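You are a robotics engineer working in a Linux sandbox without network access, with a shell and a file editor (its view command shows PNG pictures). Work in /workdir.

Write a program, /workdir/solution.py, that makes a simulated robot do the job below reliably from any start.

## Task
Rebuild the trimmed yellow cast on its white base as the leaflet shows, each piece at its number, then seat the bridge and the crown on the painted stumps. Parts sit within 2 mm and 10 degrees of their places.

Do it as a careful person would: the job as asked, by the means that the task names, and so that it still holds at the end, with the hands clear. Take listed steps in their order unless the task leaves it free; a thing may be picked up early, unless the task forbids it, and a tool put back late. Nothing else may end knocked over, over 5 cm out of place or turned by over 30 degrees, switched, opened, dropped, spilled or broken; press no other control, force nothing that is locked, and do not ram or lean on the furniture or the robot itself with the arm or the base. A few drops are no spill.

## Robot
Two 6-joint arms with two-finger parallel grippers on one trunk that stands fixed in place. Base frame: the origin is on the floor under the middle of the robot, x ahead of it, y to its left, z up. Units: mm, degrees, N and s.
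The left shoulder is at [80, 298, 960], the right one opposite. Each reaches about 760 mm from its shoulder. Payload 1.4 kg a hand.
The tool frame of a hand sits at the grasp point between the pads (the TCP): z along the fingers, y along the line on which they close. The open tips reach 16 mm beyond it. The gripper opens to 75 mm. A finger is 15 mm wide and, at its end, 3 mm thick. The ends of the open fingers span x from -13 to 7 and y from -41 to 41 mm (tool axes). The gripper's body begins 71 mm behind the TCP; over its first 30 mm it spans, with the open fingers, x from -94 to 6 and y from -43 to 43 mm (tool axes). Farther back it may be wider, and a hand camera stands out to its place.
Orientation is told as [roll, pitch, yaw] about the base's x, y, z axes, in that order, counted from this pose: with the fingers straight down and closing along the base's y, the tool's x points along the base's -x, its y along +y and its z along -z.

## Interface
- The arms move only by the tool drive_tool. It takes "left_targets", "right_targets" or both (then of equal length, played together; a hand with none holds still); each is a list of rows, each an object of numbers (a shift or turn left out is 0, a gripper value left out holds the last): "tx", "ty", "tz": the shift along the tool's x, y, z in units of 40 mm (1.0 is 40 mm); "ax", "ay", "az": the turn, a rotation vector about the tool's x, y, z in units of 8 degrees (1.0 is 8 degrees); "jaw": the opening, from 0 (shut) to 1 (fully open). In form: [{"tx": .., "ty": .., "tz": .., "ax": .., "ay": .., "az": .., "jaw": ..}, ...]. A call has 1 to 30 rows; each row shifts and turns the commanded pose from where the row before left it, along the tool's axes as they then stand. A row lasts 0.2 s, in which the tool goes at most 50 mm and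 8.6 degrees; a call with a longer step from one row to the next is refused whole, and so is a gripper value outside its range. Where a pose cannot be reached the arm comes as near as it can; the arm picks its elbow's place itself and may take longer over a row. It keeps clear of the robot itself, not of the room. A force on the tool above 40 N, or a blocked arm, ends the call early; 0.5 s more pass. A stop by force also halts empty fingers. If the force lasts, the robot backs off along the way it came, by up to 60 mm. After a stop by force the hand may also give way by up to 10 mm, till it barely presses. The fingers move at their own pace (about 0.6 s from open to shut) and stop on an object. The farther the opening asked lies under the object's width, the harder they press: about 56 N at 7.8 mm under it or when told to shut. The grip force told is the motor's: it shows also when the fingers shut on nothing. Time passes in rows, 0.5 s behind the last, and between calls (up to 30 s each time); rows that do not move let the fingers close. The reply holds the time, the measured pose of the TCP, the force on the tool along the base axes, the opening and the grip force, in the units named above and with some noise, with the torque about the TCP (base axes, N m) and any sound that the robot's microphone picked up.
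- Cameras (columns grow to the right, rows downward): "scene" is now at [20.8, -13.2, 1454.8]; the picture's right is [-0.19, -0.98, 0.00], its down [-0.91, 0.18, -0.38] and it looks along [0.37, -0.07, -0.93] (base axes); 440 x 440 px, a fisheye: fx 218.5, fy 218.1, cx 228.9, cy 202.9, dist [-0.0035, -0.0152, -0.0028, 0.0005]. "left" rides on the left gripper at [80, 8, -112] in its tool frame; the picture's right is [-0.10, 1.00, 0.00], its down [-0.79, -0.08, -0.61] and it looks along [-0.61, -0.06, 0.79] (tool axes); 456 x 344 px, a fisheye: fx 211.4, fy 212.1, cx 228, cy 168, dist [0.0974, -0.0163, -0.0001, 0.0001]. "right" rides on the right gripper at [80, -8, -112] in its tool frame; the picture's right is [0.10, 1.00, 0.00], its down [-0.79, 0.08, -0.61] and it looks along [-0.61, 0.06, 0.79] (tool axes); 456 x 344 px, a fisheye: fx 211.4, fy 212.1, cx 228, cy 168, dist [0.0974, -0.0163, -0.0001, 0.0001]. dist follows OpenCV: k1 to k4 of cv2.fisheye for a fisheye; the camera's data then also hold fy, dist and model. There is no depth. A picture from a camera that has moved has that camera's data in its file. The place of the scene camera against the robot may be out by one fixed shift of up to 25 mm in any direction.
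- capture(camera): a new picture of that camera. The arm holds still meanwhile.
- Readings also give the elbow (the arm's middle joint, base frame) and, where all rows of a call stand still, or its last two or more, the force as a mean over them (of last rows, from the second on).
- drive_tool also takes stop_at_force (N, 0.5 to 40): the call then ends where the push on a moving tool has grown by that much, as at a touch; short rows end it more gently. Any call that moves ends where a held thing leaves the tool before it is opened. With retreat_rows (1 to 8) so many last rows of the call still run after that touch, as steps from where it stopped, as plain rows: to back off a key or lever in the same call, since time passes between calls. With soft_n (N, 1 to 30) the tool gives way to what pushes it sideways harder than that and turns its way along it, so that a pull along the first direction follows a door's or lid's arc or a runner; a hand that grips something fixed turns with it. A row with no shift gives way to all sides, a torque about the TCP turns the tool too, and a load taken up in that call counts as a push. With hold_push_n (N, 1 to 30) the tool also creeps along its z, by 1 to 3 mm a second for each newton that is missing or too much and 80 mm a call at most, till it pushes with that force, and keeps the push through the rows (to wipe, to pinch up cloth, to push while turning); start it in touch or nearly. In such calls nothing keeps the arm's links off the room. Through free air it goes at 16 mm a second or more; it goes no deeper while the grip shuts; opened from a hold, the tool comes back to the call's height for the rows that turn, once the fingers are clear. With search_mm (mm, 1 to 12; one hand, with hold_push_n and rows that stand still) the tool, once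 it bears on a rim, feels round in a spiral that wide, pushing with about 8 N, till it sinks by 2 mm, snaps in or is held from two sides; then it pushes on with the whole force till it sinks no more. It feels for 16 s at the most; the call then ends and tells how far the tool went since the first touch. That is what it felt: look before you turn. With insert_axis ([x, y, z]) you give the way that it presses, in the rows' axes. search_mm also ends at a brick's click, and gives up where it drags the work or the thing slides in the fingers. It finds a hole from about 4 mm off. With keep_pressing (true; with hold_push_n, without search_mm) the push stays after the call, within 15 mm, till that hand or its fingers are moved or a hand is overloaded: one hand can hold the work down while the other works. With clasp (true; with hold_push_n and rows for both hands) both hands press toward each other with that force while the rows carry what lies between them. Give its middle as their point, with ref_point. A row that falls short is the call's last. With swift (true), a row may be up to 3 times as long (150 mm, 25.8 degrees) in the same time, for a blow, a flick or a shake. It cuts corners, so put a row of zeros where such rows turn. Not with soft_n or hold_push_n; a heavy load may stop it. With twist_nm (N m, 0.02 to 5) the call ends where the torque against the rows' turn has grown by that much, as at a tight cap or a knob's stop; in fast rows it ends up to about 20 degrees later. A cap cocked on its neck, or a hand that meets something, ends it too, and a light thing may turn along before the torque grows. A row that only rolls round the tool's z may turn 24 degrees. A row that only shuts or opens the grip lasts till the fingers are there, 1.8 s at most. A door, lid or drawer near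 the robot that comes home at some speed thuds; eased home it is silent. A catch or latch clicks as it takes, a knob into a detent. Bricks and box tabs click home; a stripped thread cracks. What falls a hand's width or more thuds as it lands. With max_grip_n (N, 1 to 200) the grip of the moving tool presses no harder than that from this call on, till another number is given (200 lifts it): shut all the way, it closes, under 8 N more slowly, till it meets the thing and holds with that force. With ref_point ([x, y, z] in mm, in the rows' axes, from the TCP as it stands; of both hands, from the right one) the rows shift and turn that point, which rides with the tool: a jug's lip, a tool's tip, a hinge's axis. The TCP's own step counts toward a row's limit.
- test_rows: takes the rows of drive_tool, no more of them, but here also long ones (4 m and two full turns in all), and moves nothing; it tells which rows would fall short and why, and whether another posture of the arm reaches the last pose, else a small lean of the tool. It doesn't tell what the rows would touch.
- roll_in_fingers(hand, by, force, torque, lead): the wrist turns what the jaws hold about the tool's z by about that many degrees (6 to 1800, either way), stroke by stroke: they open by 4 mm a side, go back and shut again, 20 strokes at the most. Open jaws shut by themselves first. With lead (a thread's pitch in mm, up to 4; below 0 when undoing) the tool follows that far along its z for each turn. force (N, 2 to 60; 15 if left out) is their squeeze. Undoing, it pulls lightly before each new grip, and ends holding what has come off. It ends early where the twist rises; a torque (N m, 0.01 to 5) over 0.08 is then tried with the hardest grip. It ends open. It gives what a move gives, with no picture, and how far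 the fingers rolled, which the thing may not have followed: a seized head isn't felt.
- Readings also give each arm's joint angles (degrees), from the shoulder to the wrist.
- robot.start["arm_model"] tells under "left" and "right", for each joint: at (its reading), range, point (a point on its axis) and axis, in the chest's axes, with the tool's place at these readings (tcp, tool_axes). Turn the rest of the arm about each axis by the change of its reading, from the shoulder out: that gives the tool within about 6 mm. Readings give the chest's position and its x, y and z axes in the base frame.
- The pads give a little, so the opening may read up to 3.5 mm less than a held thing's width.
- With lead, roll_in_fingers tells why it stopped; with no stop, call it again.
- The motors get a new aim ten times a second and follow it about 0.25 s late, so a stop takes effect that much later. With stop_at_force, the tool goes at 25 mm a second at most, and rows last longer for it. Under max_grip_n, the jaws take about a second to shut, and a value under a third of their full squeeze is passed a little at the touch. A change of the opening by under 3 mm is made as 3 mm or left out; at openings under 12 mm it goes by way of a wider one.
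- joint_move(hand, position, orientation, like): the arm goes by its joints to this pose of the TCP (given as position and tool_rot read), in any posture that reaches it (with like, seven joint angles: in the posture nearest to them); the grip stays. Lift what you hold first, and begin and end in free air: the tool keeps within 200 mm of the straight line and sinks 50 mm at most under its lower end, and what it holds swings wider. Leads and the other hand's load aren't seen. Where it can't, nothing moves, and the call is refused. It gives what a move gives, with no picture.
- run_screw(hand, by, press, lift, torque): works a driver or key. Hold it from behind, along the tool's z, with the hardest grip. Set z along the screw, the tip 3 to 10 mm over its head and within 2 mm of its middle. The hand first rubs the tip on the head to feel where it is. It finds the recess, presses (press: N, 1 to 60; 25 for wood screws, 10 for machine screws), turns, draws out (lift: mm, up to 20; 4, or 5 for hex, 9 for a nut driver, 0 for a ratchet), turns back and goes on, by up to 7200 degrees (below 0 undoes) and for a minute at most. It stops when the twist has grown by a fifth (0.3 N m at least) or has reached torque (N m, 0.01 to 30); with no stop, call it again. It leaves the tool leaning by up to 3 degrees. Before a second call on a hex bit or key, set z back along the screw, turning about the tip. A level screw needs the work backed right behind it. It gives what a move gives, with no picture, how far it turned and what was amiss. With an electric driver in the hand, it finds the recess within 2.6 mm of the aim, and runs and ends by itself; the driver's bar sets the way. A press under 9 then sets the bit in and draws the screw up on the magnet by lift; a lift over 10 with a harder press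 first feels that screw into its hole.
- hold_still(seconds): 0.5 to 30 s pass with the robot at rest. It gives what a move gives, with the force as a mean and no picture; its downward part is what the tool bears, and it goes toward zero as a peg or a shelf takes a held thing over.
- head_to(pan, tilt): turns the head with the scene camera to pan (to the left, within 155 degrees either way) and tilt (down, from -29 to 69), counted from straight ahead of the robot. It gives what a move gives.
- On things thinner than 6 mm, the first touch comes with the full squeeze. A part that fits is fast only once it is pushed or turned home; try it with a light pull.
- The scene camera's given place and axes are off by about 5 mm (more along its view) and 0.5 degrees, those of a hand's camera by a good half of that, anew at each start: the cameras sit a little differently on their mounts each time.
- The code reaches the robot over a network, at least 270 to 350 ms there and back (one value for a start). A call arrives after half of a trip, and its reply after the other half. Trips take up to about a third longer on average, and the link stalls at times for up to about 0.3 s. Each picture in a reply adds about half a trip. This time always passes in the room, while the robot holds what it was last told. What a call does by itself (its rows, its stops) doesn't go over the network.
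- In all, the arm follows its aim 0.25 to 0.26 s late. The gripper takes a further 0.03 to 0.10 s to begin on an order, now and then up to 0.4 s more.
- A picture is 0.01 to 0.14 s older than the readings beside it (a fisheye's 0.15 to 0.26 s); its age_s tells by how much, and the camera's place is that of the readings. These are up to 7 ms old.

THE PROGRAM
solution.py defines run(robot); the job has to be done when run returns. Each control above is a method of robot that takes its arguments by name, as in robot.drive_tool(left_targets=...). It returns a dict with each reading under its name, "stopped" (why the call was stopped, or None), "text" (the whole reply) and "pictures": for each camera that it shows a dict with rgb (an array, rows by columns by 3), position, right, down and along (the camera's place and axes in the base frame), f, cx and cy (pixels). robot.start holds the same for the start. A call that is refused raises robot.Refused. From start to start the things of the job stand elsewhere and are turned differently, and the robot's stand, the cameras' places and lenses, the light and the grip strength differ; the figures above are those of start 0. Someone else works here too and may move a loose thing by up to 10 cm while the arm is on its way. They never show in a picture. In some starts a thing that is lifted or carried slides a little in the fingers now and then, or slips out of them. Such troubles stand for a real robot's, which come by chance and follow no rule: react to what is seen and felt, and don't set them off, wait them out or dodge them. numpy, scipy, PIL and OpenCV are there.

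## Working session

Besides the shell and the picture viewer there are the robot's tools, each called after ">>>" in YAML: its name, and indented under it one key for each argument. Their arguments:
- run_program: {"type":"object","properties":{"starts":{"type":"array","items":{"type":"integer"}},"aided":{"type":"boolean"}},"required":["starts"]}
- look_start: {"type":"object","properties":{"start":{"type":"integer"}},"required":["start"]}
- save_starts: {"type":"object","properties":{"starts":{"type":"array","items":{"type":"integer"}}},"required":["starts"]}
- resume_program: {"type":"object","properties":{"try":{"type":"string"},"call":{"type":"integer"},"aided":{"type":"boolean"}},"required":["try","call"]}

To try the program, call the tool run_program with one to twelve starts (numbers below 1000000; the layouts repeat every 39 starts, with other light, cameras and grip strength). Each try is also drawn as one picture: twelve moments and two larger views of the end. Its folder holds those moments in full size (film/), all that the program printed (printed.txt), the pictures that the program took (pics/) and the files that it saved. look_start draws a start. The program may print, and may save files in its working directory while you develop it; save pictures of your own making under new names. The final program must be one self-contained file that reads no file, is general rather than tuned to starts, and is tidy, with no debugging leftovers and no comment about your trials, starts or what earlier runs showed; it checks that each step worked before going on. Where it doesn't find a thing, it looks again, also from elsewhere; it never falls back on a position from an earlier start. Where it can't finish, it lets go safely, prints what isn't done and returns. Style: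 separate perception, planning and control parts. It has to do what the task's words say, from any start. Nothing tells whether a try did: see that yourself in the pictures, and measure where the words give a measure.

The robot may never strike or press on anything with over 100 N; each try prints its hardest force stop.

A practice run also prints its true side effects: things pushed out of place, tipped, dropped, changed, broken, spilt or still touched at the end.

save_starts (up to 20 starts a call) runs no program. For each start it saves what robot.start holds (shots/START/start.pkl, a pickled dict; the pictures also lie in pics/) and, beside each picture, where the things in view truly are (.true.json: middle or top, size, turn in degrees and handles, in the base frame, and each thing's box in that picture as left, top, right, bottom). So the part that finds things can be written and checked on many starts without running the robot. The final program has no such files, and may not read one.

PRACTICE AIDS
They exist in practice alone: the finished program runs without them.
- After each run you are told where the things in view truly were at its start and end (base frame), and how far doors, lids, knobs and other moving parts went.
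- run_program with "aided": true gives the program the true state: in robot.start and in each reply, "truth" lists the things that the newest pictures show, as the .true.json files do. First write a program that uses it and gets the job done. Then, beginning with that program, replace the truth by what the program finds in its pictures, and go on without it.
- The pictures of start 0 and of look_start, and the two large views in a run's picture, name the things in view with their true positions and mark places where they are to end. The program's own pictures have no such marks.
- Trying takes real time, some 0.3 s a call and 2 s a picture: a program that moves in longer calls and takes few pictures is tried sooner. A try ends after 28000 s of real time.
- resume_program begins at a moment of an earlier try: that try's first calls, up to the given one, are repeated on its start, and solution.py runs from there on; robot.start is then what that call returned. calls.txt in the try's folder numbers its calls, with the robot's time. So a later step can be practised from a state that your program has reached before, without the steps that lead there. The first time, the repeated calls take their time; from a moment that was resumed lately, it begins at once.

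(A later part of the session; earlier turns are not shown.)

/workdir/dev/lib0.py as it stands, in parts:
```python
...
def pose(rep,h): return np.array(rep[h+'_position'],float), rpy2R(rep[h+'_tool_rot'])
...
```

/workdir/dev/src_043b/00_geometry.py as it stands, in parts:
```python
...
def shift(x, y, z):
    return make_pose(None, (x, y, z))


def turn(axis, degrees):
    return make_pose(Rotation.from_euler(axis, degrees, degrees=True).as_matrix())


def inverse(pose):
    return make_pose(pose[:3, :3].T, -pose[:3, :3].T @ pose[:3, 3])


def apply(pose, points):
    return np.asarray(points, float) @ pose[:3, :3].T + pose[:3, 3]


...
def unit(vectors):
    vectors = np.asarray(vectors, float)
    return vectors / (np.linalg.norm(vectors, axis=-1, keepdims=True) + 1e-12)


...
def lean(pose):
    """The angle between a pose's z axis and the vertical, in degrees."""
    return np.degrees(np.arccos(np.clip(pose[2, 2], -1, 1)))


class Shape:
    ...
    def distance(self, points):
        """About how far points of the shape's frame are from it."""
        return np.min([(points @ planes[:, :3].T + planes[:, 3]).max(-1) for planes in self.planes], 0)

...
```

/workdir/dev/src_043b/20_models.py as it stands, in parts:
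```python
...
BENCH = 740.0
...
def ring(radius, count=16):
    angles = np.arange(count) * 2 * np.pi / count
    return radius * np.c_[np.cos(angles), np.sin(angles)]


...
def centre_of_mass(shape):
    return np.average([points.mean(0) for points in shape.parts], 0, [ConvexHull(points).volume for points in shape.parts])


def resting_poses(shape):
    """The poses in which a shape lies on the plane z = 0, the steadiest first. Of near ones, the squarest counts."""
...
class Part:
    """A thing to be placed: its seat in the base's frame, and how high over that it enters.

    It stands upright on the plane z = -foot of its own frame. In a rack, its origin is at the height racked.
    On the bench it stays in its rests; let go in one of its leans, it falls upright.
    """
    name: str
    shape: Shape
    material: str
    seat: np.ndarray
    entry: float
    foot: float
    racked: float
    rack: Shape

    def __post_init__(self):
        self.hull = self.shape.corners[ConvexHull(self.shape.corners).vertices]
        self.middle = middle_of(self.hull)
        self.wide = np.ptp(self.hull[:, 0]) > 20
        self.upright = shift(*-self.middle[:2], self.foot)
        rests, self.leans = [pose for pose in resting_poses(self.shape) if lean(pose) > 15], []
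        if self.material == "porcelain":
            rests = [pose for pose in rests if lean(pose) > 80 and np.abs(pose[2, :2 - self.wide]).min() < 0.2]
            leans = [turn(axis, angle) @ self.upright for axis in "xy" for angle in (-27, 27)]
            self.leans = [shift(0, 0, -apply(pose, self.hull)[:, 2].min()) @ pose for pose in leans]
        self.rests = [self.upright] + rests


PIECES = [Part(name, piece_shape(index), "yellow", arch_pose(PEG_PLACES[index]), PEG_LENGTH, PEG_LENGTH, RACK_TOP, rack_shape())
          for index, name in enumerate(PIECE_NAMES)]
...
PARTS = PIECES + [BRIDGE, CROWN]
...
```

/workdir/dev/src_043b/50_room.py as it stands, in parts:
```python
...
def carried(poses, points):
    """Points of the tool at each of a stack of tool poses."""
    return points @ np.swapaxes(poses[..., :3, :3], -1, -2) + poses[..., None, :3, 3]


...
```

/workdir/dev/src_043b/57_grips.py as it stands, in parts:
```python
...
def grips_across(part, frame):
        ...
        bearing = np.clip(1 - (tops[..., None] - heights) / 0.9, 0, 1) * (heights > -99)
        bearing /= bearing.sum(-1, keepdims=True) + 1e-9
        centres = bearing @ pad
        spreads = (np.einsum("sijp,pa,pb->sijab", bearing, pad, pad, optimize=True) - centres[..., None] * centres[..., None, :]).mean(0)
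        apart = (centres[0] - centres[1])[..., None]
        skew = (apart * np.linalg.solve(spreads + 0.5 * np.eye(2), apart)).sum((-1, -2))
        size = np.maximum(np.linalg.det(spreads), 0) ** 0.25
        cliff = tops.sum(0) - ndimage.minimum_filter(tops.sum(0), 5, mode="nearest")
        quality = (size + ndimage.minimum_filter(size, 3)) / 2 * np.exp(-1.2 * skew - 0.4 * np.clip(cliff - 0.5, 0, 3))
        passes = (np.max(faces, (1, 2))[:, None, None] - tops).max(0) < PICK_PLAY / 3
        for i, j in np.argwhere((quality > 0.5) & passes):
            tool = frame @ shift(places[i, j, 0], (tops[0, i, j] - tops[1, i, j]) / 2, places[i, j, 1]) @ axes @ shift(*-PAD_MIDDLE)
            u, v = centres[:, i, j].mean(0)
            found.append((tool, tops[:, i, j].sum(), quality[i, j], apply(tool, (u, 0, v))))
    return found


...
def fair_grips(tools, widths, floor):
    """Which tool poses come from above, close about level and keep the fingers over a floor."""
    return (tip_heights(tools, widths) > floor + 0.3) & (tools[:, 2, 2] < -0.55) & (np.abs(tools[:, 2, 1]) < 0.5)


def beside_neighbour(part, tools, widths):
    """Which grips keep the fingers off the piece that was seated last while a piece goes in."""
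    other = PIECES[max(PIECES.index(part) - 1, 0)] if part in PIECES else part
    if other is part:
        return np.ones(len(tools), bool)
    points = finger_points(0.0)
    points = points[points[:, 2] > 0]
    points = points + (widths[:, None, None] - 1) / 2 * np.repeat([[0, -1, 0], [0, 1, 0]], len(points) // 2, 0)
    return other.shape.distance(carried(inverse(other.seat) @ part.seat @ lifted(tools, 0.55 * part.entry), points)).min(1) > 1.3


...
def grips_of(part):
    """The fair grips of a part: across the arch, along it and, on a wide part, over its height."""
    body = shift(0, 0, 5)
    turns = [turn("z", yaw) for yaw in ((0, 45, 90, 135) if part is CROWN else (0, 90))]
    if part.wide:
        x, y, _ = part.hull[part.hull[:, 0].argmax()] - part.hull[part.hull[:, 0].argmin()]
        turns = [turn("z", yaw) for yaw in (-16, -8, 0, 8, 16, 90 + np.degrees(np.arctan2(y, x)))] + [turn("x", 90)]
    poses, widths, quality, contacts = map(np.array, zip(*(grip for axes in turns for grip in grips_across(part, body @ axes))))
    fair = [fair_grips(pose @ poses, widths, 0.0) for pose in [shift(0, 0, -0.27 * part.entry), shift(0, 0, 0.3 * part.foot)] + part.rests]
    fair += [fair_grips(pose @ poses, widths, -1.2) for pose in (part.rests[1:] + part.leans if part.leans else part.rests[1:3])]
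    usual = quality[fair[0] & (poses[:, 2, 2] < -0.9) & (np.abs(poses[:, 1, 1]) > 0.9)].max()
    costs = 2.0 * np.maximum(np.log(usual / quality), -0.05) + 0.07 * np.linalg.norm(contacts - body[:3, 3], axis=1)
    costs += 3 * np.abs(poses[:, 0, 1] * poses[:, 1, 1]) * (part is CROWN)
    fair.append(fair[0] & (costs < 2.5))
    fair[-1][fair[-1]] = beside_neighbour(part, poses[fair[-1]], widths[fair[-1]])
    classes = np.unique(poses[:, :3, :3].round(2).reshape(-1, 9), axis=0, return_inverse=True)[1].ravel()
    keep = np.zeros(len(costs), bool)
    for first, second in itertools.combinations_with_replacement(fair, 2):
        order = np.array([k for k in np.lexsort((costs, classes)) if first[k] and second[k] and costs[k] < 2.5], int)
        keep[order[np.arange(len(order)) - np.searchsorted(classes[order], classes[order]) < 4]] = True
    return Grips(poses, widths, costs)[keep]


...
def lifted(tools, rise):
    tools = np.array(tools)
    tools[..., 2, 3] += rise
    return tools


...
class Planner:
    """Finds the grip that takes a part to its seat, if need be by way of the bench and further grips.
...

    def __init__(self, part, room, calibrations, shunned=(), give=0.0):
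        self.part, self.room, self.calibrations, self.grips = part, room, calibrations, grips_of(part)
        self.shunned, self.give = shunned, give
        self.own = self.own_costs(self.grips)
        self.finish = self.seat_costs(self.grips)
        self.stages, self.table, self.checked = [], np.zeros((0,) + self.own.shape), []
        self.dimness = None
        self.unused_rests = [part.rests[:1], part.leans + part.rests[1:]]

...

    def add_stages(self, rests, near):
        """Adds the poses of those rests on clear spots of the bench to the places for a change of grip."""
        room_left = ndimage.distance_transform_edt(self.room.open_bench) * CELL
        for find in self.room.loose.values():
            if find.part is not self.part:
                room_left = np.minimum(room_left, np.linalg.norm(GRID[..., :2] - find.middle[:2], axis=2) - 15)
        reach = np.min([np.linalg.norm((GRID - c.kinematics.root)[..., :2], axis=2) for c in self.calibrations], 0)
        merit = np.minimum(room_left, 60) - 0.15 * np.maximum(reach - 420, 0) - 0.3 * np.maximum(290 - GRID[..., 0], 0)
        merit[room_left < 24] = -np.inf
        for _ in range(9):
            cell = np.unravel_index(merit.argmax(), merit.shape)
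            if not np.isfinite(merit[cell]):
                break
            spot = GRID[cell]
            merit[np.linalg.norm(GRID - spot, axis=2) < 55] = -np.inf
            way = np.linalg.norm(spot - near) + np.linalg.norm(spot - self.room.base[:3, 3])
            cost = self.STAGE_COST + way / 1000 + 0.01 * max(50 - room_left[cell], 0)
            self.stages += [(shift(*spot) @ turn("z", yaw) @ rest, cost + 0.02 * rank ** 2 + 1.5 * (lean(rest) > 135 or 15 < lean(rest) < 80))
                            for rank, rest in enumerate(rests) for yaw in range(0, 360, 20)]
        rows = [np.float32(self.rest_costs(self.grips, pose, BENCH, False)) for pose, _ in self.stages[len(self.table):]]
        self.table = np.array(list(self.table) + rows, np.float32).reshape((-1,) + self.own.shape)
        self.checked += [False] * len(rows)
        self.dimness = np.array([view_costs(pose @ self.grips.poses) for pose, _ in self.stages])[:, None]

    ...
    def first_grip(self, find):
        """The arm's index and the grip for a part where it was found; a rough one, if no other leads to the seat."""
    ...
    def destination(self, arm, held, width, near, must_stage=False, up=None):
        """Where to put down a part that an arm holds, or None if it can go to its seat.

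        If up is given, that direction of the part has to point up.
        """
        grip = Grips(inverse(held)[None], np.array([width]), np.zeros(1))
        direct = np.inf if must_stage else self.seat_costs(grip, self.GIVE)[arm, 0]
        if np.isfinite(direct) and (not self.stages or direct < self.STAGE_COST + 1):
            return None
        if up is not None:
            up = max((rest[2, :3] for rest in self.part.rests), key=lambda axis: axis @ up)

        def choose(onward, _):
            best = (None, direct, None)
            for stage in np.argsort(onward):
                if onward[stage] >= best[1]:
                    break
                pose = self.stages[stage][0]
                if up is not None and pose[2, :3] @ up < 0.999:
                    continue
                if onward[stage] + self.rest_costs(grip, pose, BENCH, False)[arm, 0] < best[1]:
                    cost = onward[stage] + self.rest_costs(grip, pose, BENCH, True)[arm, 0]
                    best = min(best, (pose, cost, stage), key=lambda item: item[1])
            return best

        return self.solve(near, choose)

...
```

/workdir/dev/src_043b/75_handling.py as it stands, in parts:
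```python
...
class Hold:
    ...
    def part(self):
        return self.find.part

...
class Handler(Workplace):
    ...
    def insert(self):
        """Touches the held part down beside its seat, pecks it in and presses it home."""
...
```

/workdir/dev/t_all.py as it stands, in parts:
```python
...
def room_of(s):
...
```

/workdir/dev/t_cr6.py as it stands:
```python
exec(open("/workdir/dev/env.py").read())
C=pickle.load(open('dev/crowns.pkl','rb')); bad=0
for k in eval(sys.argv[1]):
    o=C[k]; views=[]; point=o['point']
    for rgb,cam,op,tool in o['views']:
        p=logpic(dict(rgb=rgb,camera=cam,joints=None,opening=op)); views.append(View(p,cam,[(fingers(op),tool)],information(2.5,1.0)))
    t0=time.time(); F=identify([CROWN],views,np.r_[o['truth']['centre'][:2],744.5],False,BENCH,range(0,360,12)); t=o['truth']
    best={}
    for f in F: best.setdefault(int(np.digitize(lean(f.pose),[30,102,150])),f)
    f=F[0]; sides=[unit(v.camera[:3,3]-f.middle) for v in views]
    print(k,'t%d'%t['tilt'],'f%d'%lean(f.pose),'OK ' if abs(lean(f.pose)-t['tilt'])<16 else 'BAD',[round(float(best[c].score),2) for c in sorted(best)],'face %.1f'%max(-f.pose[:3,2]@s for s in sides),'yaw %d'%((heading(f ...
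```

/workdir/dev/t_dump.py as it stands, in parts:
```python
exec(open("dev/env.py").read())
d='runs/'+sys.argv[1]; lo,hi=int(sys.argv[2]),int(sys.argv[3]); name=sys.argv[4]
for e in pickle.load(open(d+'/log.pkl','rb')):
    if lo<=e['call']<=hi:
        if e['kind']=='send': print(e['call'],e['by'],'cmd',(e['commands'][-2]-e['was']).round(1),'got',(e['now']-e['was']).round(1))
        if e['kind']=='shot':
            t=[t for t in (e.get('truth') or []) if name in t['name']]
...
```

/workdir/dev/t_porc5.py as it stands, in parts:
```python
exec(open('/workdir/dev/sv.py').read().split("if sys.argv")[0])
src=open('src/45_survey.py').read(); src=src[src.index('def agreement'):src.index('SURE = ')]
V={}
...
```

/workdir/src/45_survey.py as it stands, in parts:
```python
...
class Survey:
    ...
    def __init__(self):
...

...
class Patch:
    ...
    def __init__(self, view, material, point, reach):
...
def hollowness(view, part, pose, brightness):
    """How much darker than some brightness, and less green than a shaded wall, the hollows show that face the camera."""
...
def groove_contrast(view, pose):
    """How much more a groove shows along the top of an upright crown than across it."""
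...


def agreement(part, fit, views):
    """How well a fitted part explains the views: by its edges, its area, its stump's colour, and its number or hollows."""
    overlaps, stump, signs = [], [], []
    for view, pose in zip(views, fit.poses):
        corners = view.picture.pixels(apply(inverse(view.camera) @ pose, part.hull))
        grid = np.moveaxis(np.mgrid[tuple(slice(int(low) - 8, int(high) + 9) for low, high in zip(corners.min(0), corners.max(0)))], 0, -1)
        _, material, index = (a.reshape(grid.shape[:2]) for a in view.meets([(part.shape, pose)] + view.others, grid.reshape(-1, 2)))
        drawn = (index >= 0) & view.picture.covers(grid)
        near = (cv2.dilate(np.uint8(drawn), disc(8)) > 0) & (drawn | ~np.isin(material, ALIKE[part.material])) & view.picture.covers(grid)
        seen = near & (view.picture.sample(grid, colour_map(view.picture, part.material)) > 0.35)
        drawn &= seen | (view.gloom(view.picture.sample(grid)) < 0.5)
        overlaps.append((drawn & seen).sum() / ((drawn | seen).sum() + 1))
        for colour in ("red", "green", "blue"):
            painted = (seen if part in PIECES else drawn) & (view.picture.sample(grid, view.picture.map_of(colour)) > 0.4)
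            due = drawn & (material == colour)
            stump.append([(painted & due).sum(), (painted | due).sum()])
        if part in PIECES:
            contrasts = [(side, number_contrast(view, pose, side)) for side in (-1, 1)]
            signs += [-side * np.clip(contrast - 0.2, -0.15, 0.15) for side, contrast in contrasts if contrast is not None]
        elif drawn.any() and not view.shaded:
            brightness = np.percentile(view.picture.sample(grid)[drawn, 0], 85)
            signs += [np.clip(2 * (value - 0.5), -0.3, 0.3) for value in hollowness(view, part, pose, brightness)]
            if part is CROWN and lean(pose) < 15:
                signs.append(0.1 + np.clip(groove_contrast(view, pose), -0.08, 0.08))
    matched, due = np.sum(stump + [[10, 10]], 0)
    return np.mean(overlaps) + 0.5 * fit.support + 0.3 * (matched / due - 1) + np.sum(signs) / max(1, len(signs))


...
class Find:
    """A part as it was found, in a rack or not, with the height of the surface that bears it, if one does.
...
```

```bash
cd /workdir && python - <<'E'
import sys; sys.path.insert(0,'dev'); from ed import *
sub('45_survey','''                signs.append(0.1 + np.clip(groove_contrast(view, pose), -0.08, 0.08))
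''','''                top = max(hollowness(view, part, pose @ shift(0, 0, 7) @ turn("x", 180), brightness) + [0.3])
                signs.append(0.1 + np.clip(groove_contrast(view, pose), -0.08, 0.08) - min(top - 0.3, 0.3))
''')
E
(python dev/t_cr6.py "range(1,21)" > /tmp/a.txt & python dev/t_cr6.py "range(21,42)" > /tmp/b.txt; wait; cat /tmp/a.txt /tmp/b.txt | grep -E "t17|BAD" | cut -c1-100); cat runs/043_start11/printed.txt | cut -c1-220 | head -5; python dev/t_tr.py 043_start11 323 420 long | cut -c1-170 | head -20; python dev/t_dump.py 043_start11 345 375 long | cut -c1-150; ls runs/043_start11 runs/043_start11/film
```

```text
3 t175 f164 OK  [0.77, 0.88, 1.03, 1.11] face 0.8  2s
8 t175 f175 OK  [0.73, 0.63, 0.68, 1.23] face 0.7  4s
16 t175 f172 OK  [0.77, 0.55, 0.74, 1.09] face 0.8  4s
22 t172 f171 OK  [0.79, 0.49, 0.59, 1.0] face 0.7  3s
23 t172 f141 BAD [0.95, 1.0, 1.1, 0.98] face 1.0  2s
26 t175 f171 OK  [0.81, 0.62, 0.69, 1.19] face 0.7  5s
28 t175 f176 OK  [0.83, 0.62, 0.65, 1.1] face 0.7  4s
33 t175 f176 OK  [0.7, 0.55, 0.67, 1.19] face 0.7  4s
36 t175 f174 OK  [0.85, 0.77, 0.67, 1.18] face 0.7  3s
38 t175 f176 OK  [0.85, 0.93, 0.63, 1.04] face 0.7  4s
39 t175 f170 OK  [0.92, 0.7, 0.67, 1.05] face 0.8  4s
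41 t175 f175 OK  [0.87, 0.7, 0.95, 1.25] face 0.7  4s
Trouble: the left arm was stopped: stopped in row 12 (left hand): the arm was blocked (hand on something outside); the commanded pose is now the measured one
Trouble: the left arm was stopped: stopped in row 12 (left hand): the arm was blocked (hand on something outside); the commanded pose is now the measured one
Trouble: the left arm was stopped: stopped in row 11 (left hand): the arm was blocked (hand on something outside); the commanded pose is now the measured one
Trouble: the left arm was stopped: stopped in row 11 (left hand): the arm was blocked (hand on something outside); the commanded pose is now the measured one
Trouble: the left arm was stopped: stopped in row 11 (left hand): the arm was blocked (hand on something outside); the commanded pose is now the measured one
323     true [591 -34 760] t0 y-44
323 CK 4
323 check [0. 0.8 -0.2 -0.7] 1.19
326     true [591 -34 760] t0 y-44 | sight [593 -32 762] l0 1.39
336 pick long front piece left tilt -45 off 2.9 tries 1 [-0.2 -0.6 -0.1] w 14.7 14.7 sc 1.18 sank [-0.5 0.3 -0.5]
354 TROUBLE the left arm was stopped: stopped in row 12 (left hand): the arm w
381 TROUBLE the left arm was stopped: stopped in row 12 (left hand): the arm w
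400 TROUBLE the left arm was stopped: stopped in row 11 (left hand): the arm w
419 TROUBLE the left arm was stopped: stopped in row 11 (left hand): the arm w
345 glide cmd [-0.   1.5  2.4 -4.5 -0.1  1.5] got [ 0.2  1.   1.8 -3.9  0.1  1. ]
346 held tip [556.8  70.5 820.1] seen [553.   73.  814.5] ([551.0, 73.0, 813.0], -23.0, 2)
347 peck cmd [ 0.   2.1  0.7  2.7 -0.   0.4] got [0.  0.4 0.2 0.1 0.2 0.4]
348 held tip [555.1  71.1 815.4] seen [550.7  73.8 809.8] ([550.0, 73.0, 810.0], -22.0, 2)
349 peck cmd [ 0.   1.7  0.7  2.7  1.7 -0. ] got [-0.   0.6  0.1 -0.2  1.5 -0.1]
350 held tip [555.9  75.3 810.4] seen [551.8  77.8 804.7] ([551.0, 77.0, 804.0], -22.0, 2)
351 press cmd [ 0.   2.2  1.5  5.2 -0.5 -0.5] got [-0.   0.3 -0.  -0.1 -0.1 -0.3]
352 held tip [555.6  74.9 807.8] seen [551.6  77.4 802.2] ([551.0, 77.0, 803.0], -22.0, 2)
353 press cmd [-0.   4.1  2.7  9.5 -0.6 -0.5] got [ 0.1  0.  -0.1 -0.3  0.1 -0.3]
356 glide cmd [ 0.  -5.3 -3.3  7.6  0.   0. ] got [ 0.1 -4.1 -2.7  7.2 -0.1  0. ]
357 glide cmd [ 1.  -0.3 -0.2 -0.1  1.6  1. ] got [ 0.9 -0.1 -0.2 -0.1  1.5  0.8]
359 held tip [556.   71.8 846.3] seen [551.8  74.4 840.8] ([550.0, 72.0, 840.0], -22.0, 2)
360 glide cmd [-1.9  2.4  2.3 -4.6 -4.1 -0.1] got [-1.5  1.5  1.6 -3.7 -3.3 -0. ]
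361 held tip [557.7  72.7 831.2] seen [553.9  75.2 825.6] ([552.0, 75.0, 824.0], -23.0, 2)
362 glide cmd [ 1.1  1.8  1.2 -2.4  0.5  0.3] got [ 0.8  1.3  0.8 -1.6  0.2  0.1]
363 held tip [555.2  70.5 819. ] seen [551.1  73.2 813.6] ([549.0, 71.0, 812.0], -23.0, 1)
364 glide cmd [-1.  -0.3  0.8 -1.4 -0.2  0.1] got [-0.7  0.   0.3 -0.5 -0.1  0. ]
365 held tip [556.3  72.4 818.3] seen [552.2  75.1 812.7] ([551.0, 75.0, 812.0], -23.0, 2)
366 peck cmd [-0.   2.2  0.7  1.9  0.1  2. ] got [-0.1  0.5 -0.1 -0.3  0.   1.8]
367 held tip [556.5  71.3 815.1] seen [551.9  74.  809.5] ([551.0, 73.0, 809.0], -22.0, 3)
368 peck cmd [ 0.   1.5  0.7  3.2  1.3 -1.4] got [ 0.1 -0.2  0.2  0.7  1.1 -1.3]
369 held tip [555.3  76.3 814.8] seen [551.3  78.8 809.2] ([550.0, 78.0, 809.0], -22.0, 1)
370 peck cmd [-0.   1.7  0.7  2.6  0.  -1. ] got [ 0.   0.   0.3 -0.6 -0.2 -0.9]
371 held tip [555.3  75.9 814.7] seen [551.   78.6 809.2] ([550.0, 77.0, 809.0], -23.0, 1)
372 peck cmd [ 0.   1.8  0.7  2.2  0.  -1.2] got [ 0.1  0.1  0.3 -0.6  0.1 -1.1]
373 held tip [555.9  76.  813.9] seen [552.1  78.6 808.4] ([551.0, 78.0, 808.0], -24.0, 2)
374 peck cmd [0.  1.8 0.7 2.3 0.5 0.6] got [ 0.  -0.1  0.2 -0.3  0.4  0.5]
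375 held tip [555.9  76.2 813.5] seen [552.2  78.7 807.8] ([551.0, 78.0, 808.0], -24.0, 2)
runs/043_start11:
calls.txt
ck_0.pkl
ck_1.pkl
ck_2.pkl
ck_3.pkl
ck_4.pkl
ck_5.pkl
film
film.png
log.pkl
pics
printed.txt
say.txt
solution.py

runs/043_start11/film:
00_0s.png
01_35s.png
02_101s.png
03_152s.png
04_232s.png
05_381s.png
06_524s.png
07_801s.png
08_936s.png
09_1097s.png
10_1349s.png
11_1577s.png
```

```bash
cd /workdir && cat dev/t_cr.py dev/t_all.py; python dev/t_cr.py 3 | cut -c1-150; python dev/t_cr.py 4 | cut -c1-150; python dev/t_tr.py 043_start2 238 510 short | cut -c1-130 | head -50
```

```text
exec(open("dev/t_all.py").read())
P=PARTS[int(sys.argv[1])]
g=grips_of(P); P.rests=P.rests+P.leans; print(len(g.costs))
room=room_of(16); room.loose={}; room.seated=PARTS[:PARTS.index(P)]
pl=Planner(P,room,cals)
F=np.array([np.min([pl.rest_costs(g,shift(440,-190,BENCH)@turn('z',y)@r,BENCH).min(0) for y in range(0,360,45)],0) for r in P.rests]+[pl.finish.min(0)])
for a in range(len(F)):
    print(('%3d%s'%(lean(P.rests[a]),P.rests[a][2,:2].round(1)) if a<len(P.rests) else 'seat').ljust(16),' '.join('%5.1f'%(F[a]+F[b]+g.costs).min() for b in range(len(F))))
exec(open('/workdir/dev/env.py').read())
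def room_of(s):
    th=things(s); r=Room(); r.leaflet_doubt=8; rng=np.random.default_rng(s)
    for f in sorted(glob.glob('/workdir/runs/*_start%d/pics/*.true.json'%s))[:60]:
        for t in json.load(open(f))['things']: th.setdefault(t['name'],t)
    b=th['white cast base']; r.base=shift(*b['centre'][:2],794)@turn('z',b['yaw'])
    t=th.get('cast leaflet'); r.leaflet=shift(*t['centre'][:2],BENCH)@turn('z',t['yaw'])@shift(0,-96,0) if t else shift(900,0,BENCH)@turn('z',-90)
    H=np.zeros(GRID.shape[:2],np.float32)
    for n,t in th.items():
        part=[p for p in PARTS if n.endswith(p.name)]
        if part:
            p=part[0]; racked=t['foot_top_z'][0]>743
            rest=p.rests[1+rng.integers(2)] if t['tilt']>45 else shift(0,0,p.racked-p.foot)@p.upright if racked else p.upright
            r.loose[p]=Find(p,shift(*t['centre'][:2],BENCH)@turn('z',t['yaw'])@rest,racked,BENCH+RACK_TOP*racked)
        elif 'base' not in n and 'leaflet' not in n:
            loc=apply(inverse(shift(*t['centre'][:2],BENCH)@turn('z',t['yaw'])),GRID)
            H[(np.abs(loc[...,:2])<np.array(t['size'][:2])/2+2).all(-1)]=RACK_TOP if 'rack' in n else t['foot_top_z'][1]-740
    r.heights,r.wide_heights=cv2.dilate(H,disc(1)),cv2.dilate(H,disc(5))
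    r.open_bench=(H==0)&(r.from_base(GRID)>5)&(r.from_leaflet(GRID+[0,0,10])>5)&(GRID[...,0]>270)&(np.abs(GRID[...,1])<350)
    return r
cals=[Calibration(h) for h in('left','right')]
if sys.argv[0].endswith('t_all.py'):
  t=time.time(); print([len(grips_of(p).costs) for p in PARTS],round(time.time()-t))
  for s in eval(sys.argv[1]):
    room=room_of(s); row='%d'%s
    for p in PARTS:
        row+=' '+p.name[:3]+':'
        if p in room.loose:
          f=room.loose[p]
          try:
            for it in range(4):
                pl=Planner(p,room,cals); i,g=pl.first_grip(f); T=f.pose@g.poses; del room.loose[p]
                d=pl.destination(i,inverse(g.poses),g.widths,T[:3,3])
                if d is None:
                    tool=room.base@p.seat@g.poses; gap=room.clearance(lifted(tool,.55*p.entry),g.widths-1,p)[1]
                    row+='%d/%.1f/%.0f'%(np.degrees(np.arcsin(g.poses[2,0])),g.costs,min(gap,9)); break
                row+='S' if lean(d)<10 else 'L'; f=room.loose[p]=Find(p,d)
          except Trouble as e: row+='NOGRIP'; room.loose.pop(p,None)
        room.seated.append(p)
    print(row,flush=True)
3074
  0[0. 0.]        -0.0   5.4   inf   inf   inf   inf   inf   3.0   0.3   0.2
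 89[ 0.9 -0.4]     5.4   1.5   inf   inf   5.5   inf   inf   1.9   2.1   inf
 89[-0.8 -0.6]     inf   inf   1.2   inf   inf   inf   inf   1.7   inf   inf
112[ 0.  -0.9]     inf   inf   inf   1.7   2.3   inf   inf   1.8   inf   inf
175[0.1 0.1]       inf   5.5   inf   2.3  -0.0   1.9   inf   6.6   inf   inf
119[-0.1  0.9]     inf   inf   inf   inf   1.9   1.8   inf   inf   inf   inf
 90[0.1 1. ]       inf   inf   inf   inf   inf   inf   1.3   inf   inf   inf
 90[ 0. -1.]       3.0   1.9   1.7   1.8   6.6   inf   inf   1.2   inf   inf
 48[ 0.7 -0.3]     0.3   2.1   inf   inf   inf   inf   inf   inf   0.2   0.4
seat               0.2   inf   inf   inf   inf   inf   inf   inf   0.4   0.2
1807
  0[0. 0.]        -0.0   inf   inf   6.2   inf   0.3   7.0   4.0   0.9
114[-0.  -0.9]     inf   1.6   1.9   inf   inf   inf   inf   1.6   inf
171[-0.1 -0.1]     inf   1.9   0.0   4.8   2.5   inf   inf   inf   inf
 90[-0.9 -0.4]     6.2   inf   4.8   1.9   inf   2.7   inf   inf   inf
113[0.  0.9]       inf   inf   2.5   inf   1.6   inf   1.8   inf   inf
 38[-0.6 -0.3]     0.3   inf   inf   2.7   inf   0.1   inf   inf   1.2
 90[0. 1.]         7.0   inf   inf   inf   1.8   inf   1.8   inf   inf
 90[-0. -1.]       4.0   1.6   inf   inf   inf   inf   inf   1.6   inf
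seat               0.9   inf   inf   inf   inf   1.2   inf   inf   1.1Traceback (most recent call last):
  File "/workdir/dev/t_tr.py", line 4, in <module>
    L=pickle.load(open(d+'/log.pkl','rb')); ev=[]; last=None
                  ~~~~^^^^^^^^^^^^^^^^^^^
FileNotFoundError: [Errno 2] No such file or directory: 'runs/043_start2/log.pkl'
```

```bash
cd /workdir && cat > dev/t_mem.py <<'E'
exec(open("dev/t_all.py").read())
import resource
rss=lambda:resource.getrusage(resource.RUSAGE_SELF).ru_maxrss//1024
print('start',rss())
for P in PARTS:
    t=time.time(); g=grips_of(P); print(P.name,len(g.costs),rss(),'%.0fs'%(time.time()-t))
P=PARTS[3]; room=room_of(16); room.loose={}; room.seated=PARTS[:3]
f=room.loose[P]=Find(P,shift(440,-190,BENCH)@P.rests[5]); t=time.time()
pl=Planner(P,room,cals); pl.first_grip(f); print(len(pl.stages),rss(),'%.0fs'%(time.time()-t))
E
python dev/t_mem.py; free -m | head -2
```

```text
start 101
red die 1959 164 5s
gap piece 2063 249 5s
blue die 1991 264 4s
short front piece 3074 264 7s
long front piece 1807 264 5s
green die 1975 502 6s
molar piece 1929 502 4s
bridge 4196 502 10s
crown 2790 502 8s
1458 502 11s
               total        used        free      shared  buff/cache   available
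Mem:            3984         378        3277          13         569        3606
```

```bash
cd /workdir && python - <<'E'
import sys; sys.path.insert(0,'dev'); from ed import *
sub('57_grips',
'''        quality = (size + ndimage.minimum_filter(size, 3)) / 2 * np.exp(-1.2 * skew - 0.4 * np.clip(cliff - 0.5, 0, 3))
''','''        u, v = np.moveaxis(centres.mean(0), -1, 0)
        brink = np.maximum(4.0 - np.minimum.reduce([16 - v, 6.5 - u, (u - v + 21.7) / 1.4]), 0)
        quality = (size + ndimage.minimum_filter(size, 3)) / 2 * np.exp(-1.2 * skew - 0.4 * np.clip(cliff - 0.5, 0, 3) - 0.2 * brink)
''',
'''            u, v = centres[:, i, j].mean(0)
            found.append((tool, tops[:, i, j].sum(), quality[i, j], apply(tool, (u, 0, v))))
''','''            found.append((tool, tops[:, i, j].sum(), quality[i, j], apply(tool, (u[i, j], 0, v[i, j]))))
''',
'''    return other.shape.distance(carried(inverse(other.seat) @ part.seat @ lifted(tools, 0.55 * part.entry), points)).min(1) > 1.3
''','''    points = carried(inverse(other.seat) @ part.seat @ lifted(tools, 0.55 * part.entry), points)
    return np.concatenate([other.shape.distance(some).min(1) for some in np.array_split(points, 40)]) > 1.3
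''',
'''    fair = [fair_grips(pose @ poses, widths, 0.0) for pose in [shift(0, 0, -0.27 * part.entry), shift(0, 0, 0.3 * part.foot)] + part.rests]
    fair += [fair_grips(pose @ poses, widths, -1.2) for pose in (part.rests[1:] + part.leans if part.leans else part.rests[1:3])]
''','''    fair = [fair_grips(pose @ poses, widths, 0.0) for pose in [shift(0, 0, -0.27 * part.entry), shift(0, 0, 2.9)] + part.rests + part.leans]
    fair += [fair_grips(pose @ poses, widths, -1.2) for pose in (part.rests[1:3] if part in PIECES else part.rests[1:] + part.leans)]
''',
'''    def __init__(self, part, room, calibrations, shunned=(), give=0.0):
        self.part, self.room, self.calibrations, self.grips = part, room, calibrations, grips_of(part)
        self.shunned, self.give = shunned, give
''','''    def __init__(self, part, room, calibrations, shunned=(), staged=(), give=0.0):
        self.part, self.room, self.calibrations, self.grips = part, room, calibrations, grips_of(part)
        self.shunned, self.staged, self.give = shunned, staged, give
''',
'''    def add_stages(self, rests, near):
''','''    def rest_fee(self, rest):
        """The cost of letting the part go in a rest: more if it may topple, and for each time that it was tried."""
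        tried = sum(rest[2, :3] @ pose[2, :3] > 0.95 for pose in self.staged)
        return 3.0 * (lean(rest) > 135) + 1.5 * (15 < lean(rest) < 80) + (0.3 if lean(rest) < 1 else 1.0) * tried

    def add_stages(self, rests, near):
''',
'''            self.stages += [(shift(*spot) @ turn("z", yaw) @ rest, cost + 0.02 * rank ** 2 + 1.5 * (lean(rest) > 135 or 15 < lean(rest) < 80))
''','''            self.stages += [(shift(*spot) @ turn("z", yaw) @ rest, cost + 0.01 * rank ** 2 + self.rest_fee(rest))
''',
'''part.leans + part.rests[1:]]''','''part.rests[1:] + part.leans]''',
'''            up = max((rest[2, :3] for rest in self.part.rests), key=lambda axis: axis @ up)''','''            up = max((rest[2, :3] for rest in self.part.rests), key=lambda axis: axis @ up)''')
sub('20_models',
'''    On the bench it stays in its rests; let go in one of its leans, it falls upright.
''','''    On the bench it stays in its rests; let go in one of its leans, it falls into the rest that is near.
''',
'''        rests, self.leans = [pose for pose in resting_poses(self.shape) if lean(pose) > 15], []
''','''        rests = [pose for pose in resting_poses(self.shape) if lean(pose) > 15]
        leans = [turn("y", angle) for angle in (-90, 90)] if self.wide else []
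''',
'''            self.leans = [shift(0, 0, -apply(pose, self.hull)[:, 2].min()) @ pose for pose in leans]
        self.rests = [self.upright] + rests
''','''        self.rests = [self.upright] + rests
        self.leans = [shift(0, 0, -apply(pose, self.hull)[:, 2].min()) @ pose for pose in leans]
''')
E
sed -i 's/leans = \[turn("y", angle) for angle in (-90, 90)\] if self.wide else \[\]/leans = [turn("y", angle) @ shift(*-self.middle) for angle in (-90, 90)] if self.wide else []/' src/20_models.py
python dev/t_cr.py 3 | cut -c1-150; python dev/t_cr.py 4 | cut -c1-150; python dev/t_cr.py 8 | cut -c1-150;  python dev/t_cr.py 7 | cut -c1-150; grep -n "class .*Trouble\|class Hopeless" -A2 src/*.py | cut -c1-150
```

```text
3373
  0[0. 0.]        -0.0   inf   inf   inf   inf   inf   inf   2.9   0.3   1.3   1.2   0.2
 89[ 0.9 -0.4]     inf   1.4   inf   inf   inf   inf   inf   2.0   inf   1.5   inf   inf
 89[-0.8 -0.6]     inf   inf   1.1   inf   inf   inf   inf   1.6   inf   inf   1.2   inf
112[ 0.  -0.9]     inf   inf   inf   1.6   2.2   inf   inf   1.7   inf   inf   inf   inf
175[0.1 0.1]       inf   inf   inf   2.2  -0.0   1.8   inf   6.5   inf   1.0   3.3   inf
119[-0.1  0.9]     inf   inf   inf   inf   1.8   1.7   inf   inf   inf   inf   inf   inf
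 90[0.1 1. ]       inf   inf   inf   inf   inf   inf   1.2   inf   inf   2.5   inf   inf
 90[ 0. -1.]       2.9   2.0   1.6   1.7   6.5   inf   inf   1.1   inf   4.5   3.1   inf
 48[ 0.7 -0.3]     0.3   inf   inf   inf   inf   inf   inf   inf   0.2   0.5   inf   0.4
 89[1. 0.]         1.3   1.5   inf   inf   1.0   inf   2.5   4.5   0.5  -0.0   inf   3.5
 89[-1.  0.]       1.2   inf   1.2   inf   3.3   inf   inf   3.1   inf   inf  -0.0   7.5
seat               0.2   inf   inf   inf   inf   inf   inf   inf   0.4   3.5   7.5   0.2
2012
  0[0. 0.]        -0.0   inf   inf   inf   inf   0.3   inf   inf   1.3   1.9   1.0
114[-0.  -0.9]     inf   1.6   2.0   inf   inf   inf   inf   1.6   inf   inf   inf
171[-0.1 -0.1]     inf   2.0   0.0   5.3   4.5   inf   inf   inf   2.8   1.8   inf
 90[-0.9 -0.4]     inf   inf   5.3   3.1   inf   4.1   inf   inf   inf   3.0   inf
113[0.  0.9]       inf   inf   4.5   inf   1.7   inf   2.3   inf   inf   inf   inf
 38[-0.6 -0.3]     0.3   inf   inf   4.1   inf   0.1   inf   inf   inf   0.5   1.6
 90[0. 1.]         inf   inf   inf   inf   2.3   inf   2.1   inf   inf   inf   inf
 90[-0. -1.]       inf   1.6   inf   inf   inf   inf   inf   1.6   inf   inf   inf
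 89[1. 0.]         1.3   inf   2.8   inf   inf   inf   inf   inf   0.0   inf   3.3
 89[-1.  0.]       1.9   inf   1.8   3.0   inf   0.5   inf   inf   inf   0.0   inf
seat               1.0   inf   inf   inf   inf   1.6   inf   inf   3.3   inf   1.4
2962
  0[0. 0.]        -0.0   inf   inf   inf   inf   inf   0.0   0.0   0.1   0.1   0.4
180[-0.  0.]       inf  -0.0   1.3   1.3   5.5   5.5   inf   inf   inf   inf   inf
111[0.  0.9]       inf   1.3  -0.0   inf   inf   inf   inf   1.6   inf   inf   inf
111[ 0.  -0.9]     inf   1.3   inf  -0.0   inf   inf   1.6   inf   inf   inf   inf
 92[1. 0.]         inf   5.5   inf   inf  -0.0   inf   inf   inf   0.6   inf   inf
 92[-1.  0.]       inf   5.5   inf   inf   inf  -0.0   inf   inf   inf   0.6   inf
 27[ 0.  -0.5]     0.0   inf   inf   1.6   inf   inf  -0.0   0.2   inf   inf   inf
 27[0.  0.5]       0.0   inf   1.6   inf   inf   inf   0.2  -0.0   inf   inf   inf
 27[0.5 0. ]       0.1   inf   inf   inf   0.6   inf   inf   inf   0.0   0.3   0.3
 27[-0.5  0. ]     0.1   inf   inf   inf   inf   0.6   inf   inf   0.3   0.0   0.7
seat               0.4   inf   inf   inf   inf   inf   inf   inf   0.3   0.7   0.7
4212
  0[0. 0.]        -0.1   inf   inf   inf   inf   inf   0.1   0.2   0.0   0.0   0.2
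179[0. 0.]         inf  -0.0   1.8   2.3   inf   inf   inf   inf   inf   inf   inf
112[-0.  -0.9]     inf   1.8   0.0   inf   0.2   inf   2.8   inf   inf   inf   inf
116[0.1 0.9]       inf   2.3   inf   0.3   inf   0.7   inf   5.7   inf   inf   inf
 93[-0. -1.]       inf   inf   0.2   inf   0.0   inf   1.2   inf   inf   inf   inf
 93[0.1 1. ]       inf   inf   inf   0.7   inf   0.0   inf   1.6   inf   inf   inf
 27[ 0.  -0.5]     0.1   inf   2.8   inf   1.2   inf   0.0   0.4   inf   inf   inf
 27[0.  0.5]       0.2   inf   inf   5.7   inf   1.6   0.4   0.0   inf   inf   inf
 27[0.5 0. ]       0.0   inf   inf   inf   inf   inf   inf   inf  -0.1   0.2   0.3
 27[-0.5  0. ]     0.0   inf   inf   inf   inf   inf   inf   inf   0.2  -0.0   0.2
seat               0.2   inf   inf   inf   inf   inf   inf   inf   0.3   0.2   0.3
src/00_geometry.py:14:class Trouble(Exception):
src/00_geometry.py-15-    """A step that did not work."""
src/00_geometry.py-16-
--
src/00_geometry.py:18:class Hopeless(Trouble):
src/00_geometry.py-19-    """A step that is not worth another try."""
src/00_geometry.py-20-
--
src/00_geometry.py:22:class NoGrip(Trouble):
src/00_geometry.py-23-    """No grip is within reach and clear of the room."""
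src/00_geometry.py-24-
--
src/00_geometry.py:26:class Stuck(Trouble):
src/00_geometry.py-27-    """A part does not go into its seat the way it is held."""
src/00_geometry.py-28-
--
src/00_geometry.py:30:class BaseMoved(Trouble):
src/00_geometry.py-31-    """The base is not seen where it was."""
src/00_geometry.py-32-
```

```bash
cd /workdir && cat > dev/t_basin.py <<'E'
exec(open("dev/env.py").read())
def settle(P,u):
    pts=P.hull-centre_of_mass(P.shape); H=lambda u:-(u@pts.T).min(-1); top=H(u); 
    for _ in range(200):
        a=unit(np.cross(u,(0.3,0.5,0.81))); ring_=unit(u+0.02*(ring(1,24)@np.array([a,np.cross(u,a)]))); h=H(ring_)
        if h.min()>H(u)-1e-4: break
        u=ring_[h.argmin()]
    return u,top,H(u)
for P in PARTS[3:5]:
    print(P.name,centre_of_mass(P.shape).round(1),[(round(lean(r)),r[2,:2].round(1).tolist(),round(float(apply(r,centre_of_mass(P.shape))[2]),1)) for r in P.rests])
    for ax,u0 in (('x',(0,0,1.)),('y',(0,0,1.)),('z',(0,1.,0))):
        row=[]
        for a in range(0,360,10):
            u,top,low=settle(P,apply(turn(ax,a),u0)); k=int(np.argmax([r[2,:3]@u for r in P.rests])); row.append('%d:%d%s(%.1f)'%(a,k,'' if P.rests[k][2,:3]@u>0.98 else '?',top))
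        print(ax,' '.join(row))
E
python dev/t_basin.py
```

```text
short front piece [-0.2  1.1  9.2] [(0, [0.0, 0.0], 19.0), (90, [0.9, -0.4], 11.3), (90, [-0.8, -0.6], 11.1), (112, [0.0, -0.9], 7.8), (175, [0.1, 0.1], 12.0), (119, [-0.1, 0.9], 7.5), (90, [0.1, 1.0], 8.2), (90, [0.0, -1.0], 8.2), (48, [0.7, -0.3], 14.5)]
x 0:0(19.0) 10:7(19.0) 20:7(18.4) 30:7(17.3) 40:7(15.7) 50:7(13.5) 60:7(11.8) 70:7(11.0) 80:7(9.8) 90:7(8.3) 100:3(8.3) 110:3(8.1) 120:3(8.5) 130:3(9.7) 140:3(10.9) 150:3(11.7) 160:3(12.2) 170:4?(12.3) 180:4?(12.1) 190:5(12.2) 200:5(11.9) 210:5(11.3) 220:5(10.4) 230:5(9.2) 240:5(7.8) 250:5(8.0) 260:5(8.2) 270:6(8.3) 280:6(9.7) 290:6(10.9) 300:6(12.8) 310:6(15.2) 320:6(17.0) 330:6(18.4) 340:6(19.2) 350:0(19.4)
y 0:0(19.0) 10:8(19.2) 20:8(18.9) 30:8(18.0) 40:8(16.5) 50:8(17.2) 60:1(17.3) 70:1(17.0) 80:1(16.1) 90:1(14.7) 100:1(14.6) 110:1(14.2) 120:1(14.8) 130:5(15.0) 140:4?(15.0) 150:4?(14.6) 160:4?(13.6) 170:4?(12.3) 180:4?(12.1) 190:4?(13.7) 200:4?(15.0) 210:5(15.9) 220:5(16.3) 230:5(16.1) 240:2?(15.5) 250:2(15.1) 260:2(15.7) 270:2(15.8) 280:2(17.2) 290:2(18.0) 300:2(18.3) 310:2(18.0) 320:2(17.2) 330:2(18.2) 340:2(19.0) 350:2(19.3)
z 0:6(8.3) 10:6?(8.3) 20:6?(9.4) 30:6?(10.5) 40:6?(12.5) 50:6?(14.1) 60:6?(15.2) 70:6?(15.9) 80:2(16.1) 90:2(15.8) 100:2(15.0) 110:2(13.8) 120:2(12.2) 130:2(11.2) 140:7(11.3) 150:7(11.0) 160:7(10.4) 170:7(9.5) 180:7(8.3) 190:7(9.4) 200:7(10.5) 210:7(11.3) 220:7(11.7) 230:1(11.8) 240:1(11.5) 250:1(12.3) 260:1(13.7) 270:1(14.7) 280:1(15.3) 290:6(15.4) 300:6(15.0) 310:6(14.2) 320:6(12.9) 330:6(11.3) 340:6(9.4) 350:6(8.4)
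long front piece [0.2 1.5 9.4] [(0, [0.0, 0.0], 19.2), (114, [-0.0, -0.9], 8.4), (172, [-0.1, -0.1], 11.3), (90, [-0.9, -0.4], 14.6), (113, [0.0, 0.9], 7.9), (38, [-0.6, -0.3], 16.4), (90, [0.0, 1.0], 8.5), (90, [-0.0, -1.0], 8.9)]
x 0:0(19.2) 10:7(19.2) 20:7(18.5) 30:7(17.3) 40:7(15.6) 50:7(13.3) 60:7(12.7) 70:7(11.9) 80:7(10.7) 90:7(9.2) 100:1(9.2) 110:1(8.8) 120:1(9.5) 130:1(10.8) 140:1(11.7) 150:1(12.3) 160:2?(12.5) 170:2(12.3) 180:2(11.9) 190:2(11.9) 200:4(11.7) 210:4(11.3) 220:4(10.5) 230:4(9.5) 240:4(8.6) 250:4(8.1) 260:4(8.4) 270:6(8.5) 280:6(10.0) 290:6(11.2) 300:6(13.4) 310:6(15.7) 320:6(17.5) 330:6(18.8) 340:6(19.6) 350:0(19.7)
y 0:0(19.2) 10:7(19.6) 20:7(19.3) 30:7(18.4) 40:7(19.9) 50:7(21.2) 60:7(21.8) 70:7(21.8) 80:7(21.1) 90:7(19.7) 100:4(19.5) 110:4(18.7) 120:4(18.3) 130:4(18.5) 140:4(18.2) 150:2(17.3) 160:2(15.9) 170:2(14.1) 180:2(11.9) 190:2(12.5) 200:2(14.4) 210:2(15.8) 220:2(16.8) 230:2(17.2) 240:4(17.3) 250:3(17.1) 260:3(17.9) 270:3(18.1) 280:3(19.4) 290:3(20.2) 300:5(20.4) 310:5(19.9) 320:5(18.8) 330:5(18.2) 340:5(19.1) 350:5(19.5)
z 0:6(8.5) 10:6(9.0) 20:6(10.3) 30:6(12.6) 40:6(14.8) 50:6(16.5) 60:6(17.7) 70:6(18.4) 80:3(18.5) 90:3(18.1) 100:3(17.1) 110:3(15.5) 120:3(14.7) 130:7(14.7) 140:7(14.3) 150:7(13.4) 160:7(12.1) 170:7(10.5) 180:7(9.2) 190:7(10.8) 200:7(12.0) 210:7(12.9) 220:7(13.3) 230:7(14.8) 240:7(16.8) 250:7(18.4) 260:7(19.3) 270:7(19.7) 280:6(19.5) 290:6(18.7) 300:6(17.4) 310:6(15.5) 320:6(13.1) 330:6(11.4) 340:6(9.8) 350:6(9.1)
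```

```bash
cd /workdir && sed -n 1,84p src/00_geometry.py; grep -n "def upright_tool" -A10 src/*.py | cut -d- -f3- | cut -c1-160; grep -n "last_seen\|\.lose(" src/*.py | cut -c1-170
```

```text
import contextlib
import functools
import itertools
from dataclasses import dataclass, field, replace

import cv2
import numpy as np
from scipy import ndimage
from scipy.optimize import least_squares
from scipy.spatial import ConvexHull
from scipy.spatial.transform import Rotation


class Trouble(Exception):
    """A step that did not work."""


class Hopeless(Trouble):
    """A step that is not worth another try."""


class NoGrip(Trouble):
    """No grip is within reach and clear of the room."""


class Stuck(Trouble):
    """A part does not go into its seat the way it is held."""


class BaseMoved(Trouble):
    """The base is not seen where it was."""


# ======================================================================================
# Geometry. A pose is a 4 x 4 matrix; lengths are in mm.
# ======================================================================================

def make_pose(axes=None, origin=(0, 0, 0)):
    pose = np.eye(4)
    if axes is not None:
        pose[:3, :3] = axes
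    pose[:3, 3] = origin
    return pose


def shift(x, y, z):
    return make_pose(None, (x, y, z))


def turn(axis, degrees):
    return make_pose(Rotation.from_euler(axis, degrees, degrees=True).as_matrix())


def inverse(pose):
    return make_pose(pose[:3, :3].T, -pose[:3, :3].T @ pose[:3, 3])


def apply(pose, points):
    return np.asarray(points, float) @ pose[:3, :3].T + pose[:3, 3]


def from_twist(twist):
    """The pose with that shift (mm) and rotation vector (radians)."""
    return make_pose(cv2.Rodrigues(np.array(twist[3:], float))[0], twist[:3])


def to_twist(pose):
    return np.r_[pose[:3, 3], Rotation.from_matrix(pose[:3, :3]).as_rotvec()]


def between(a, b, fraction):
    return a @ from_twist(to_twist(inverse(a) @ b) * fraction)


def separation(a, b):
    """The distance (mm) and the angle (degrees) between two poses."""
    twist = to_twist(inverse(a) @ b)
    return np.linalg.norm(twist[:3]), np.degrees(np.linalg.norm(twist[3:]))


def turned_to(pose, other, point):
    """The pose, turned about a point of its own till it has the other's axes."""
    return make_pose(other[:3, :3], apply(pose, point) - other[:3, :3] @ point)

src/55_routes.py:7:def upright_tool(yaw, pitch, roll=0.0):
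    """A stack of tool poses at the origin, turned from fingers-down by angles in degrees."""
    yaw, pitch, roll = np.radians(np.broadcast_arrays(yaw, pitch, roll))
    poses = np.tile(np.eye(4), yaw.shape + (1, 1))
    poses[..., :3, :3] = rotations(2, yaw) @ rotations(1, pitch) @ rotations(0, roll) @ FINGERS_DOWN[:3, :3]
    return poses


def viewpoints(calibration, room, target, distances, aims, opening, slack=20.0):
    """The reachable, clear tool poses that show the target at those distances and aims.

src/50_room.py:41:        self.loose, self.last_seen = {}, {}
src/50_room.py:50:        self.last_seen[part] = point
src/70_job.py:204:                room.lose(part, find.middle)
src/70_job.py:266:        last = self.room.last_seen.pop(part, None)
src/75_handling.py:126:            self.room.lose(find.part, find.middle)
src/75_handling.py:143:            self.room.lose(find.part, find.middle)
src/75_handling.py:192:        self.room.lose(part, find.middle)
src/75_handling.py:249:            return self.room.lose(find.part, find.middle)
src/75_handling.py:388:        room.lose(part, (room.base @ part.seat)[:3, 3])
src/80_run.py:17:                self.room.lose(hold.part, arm.tool[:3, 3])
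```

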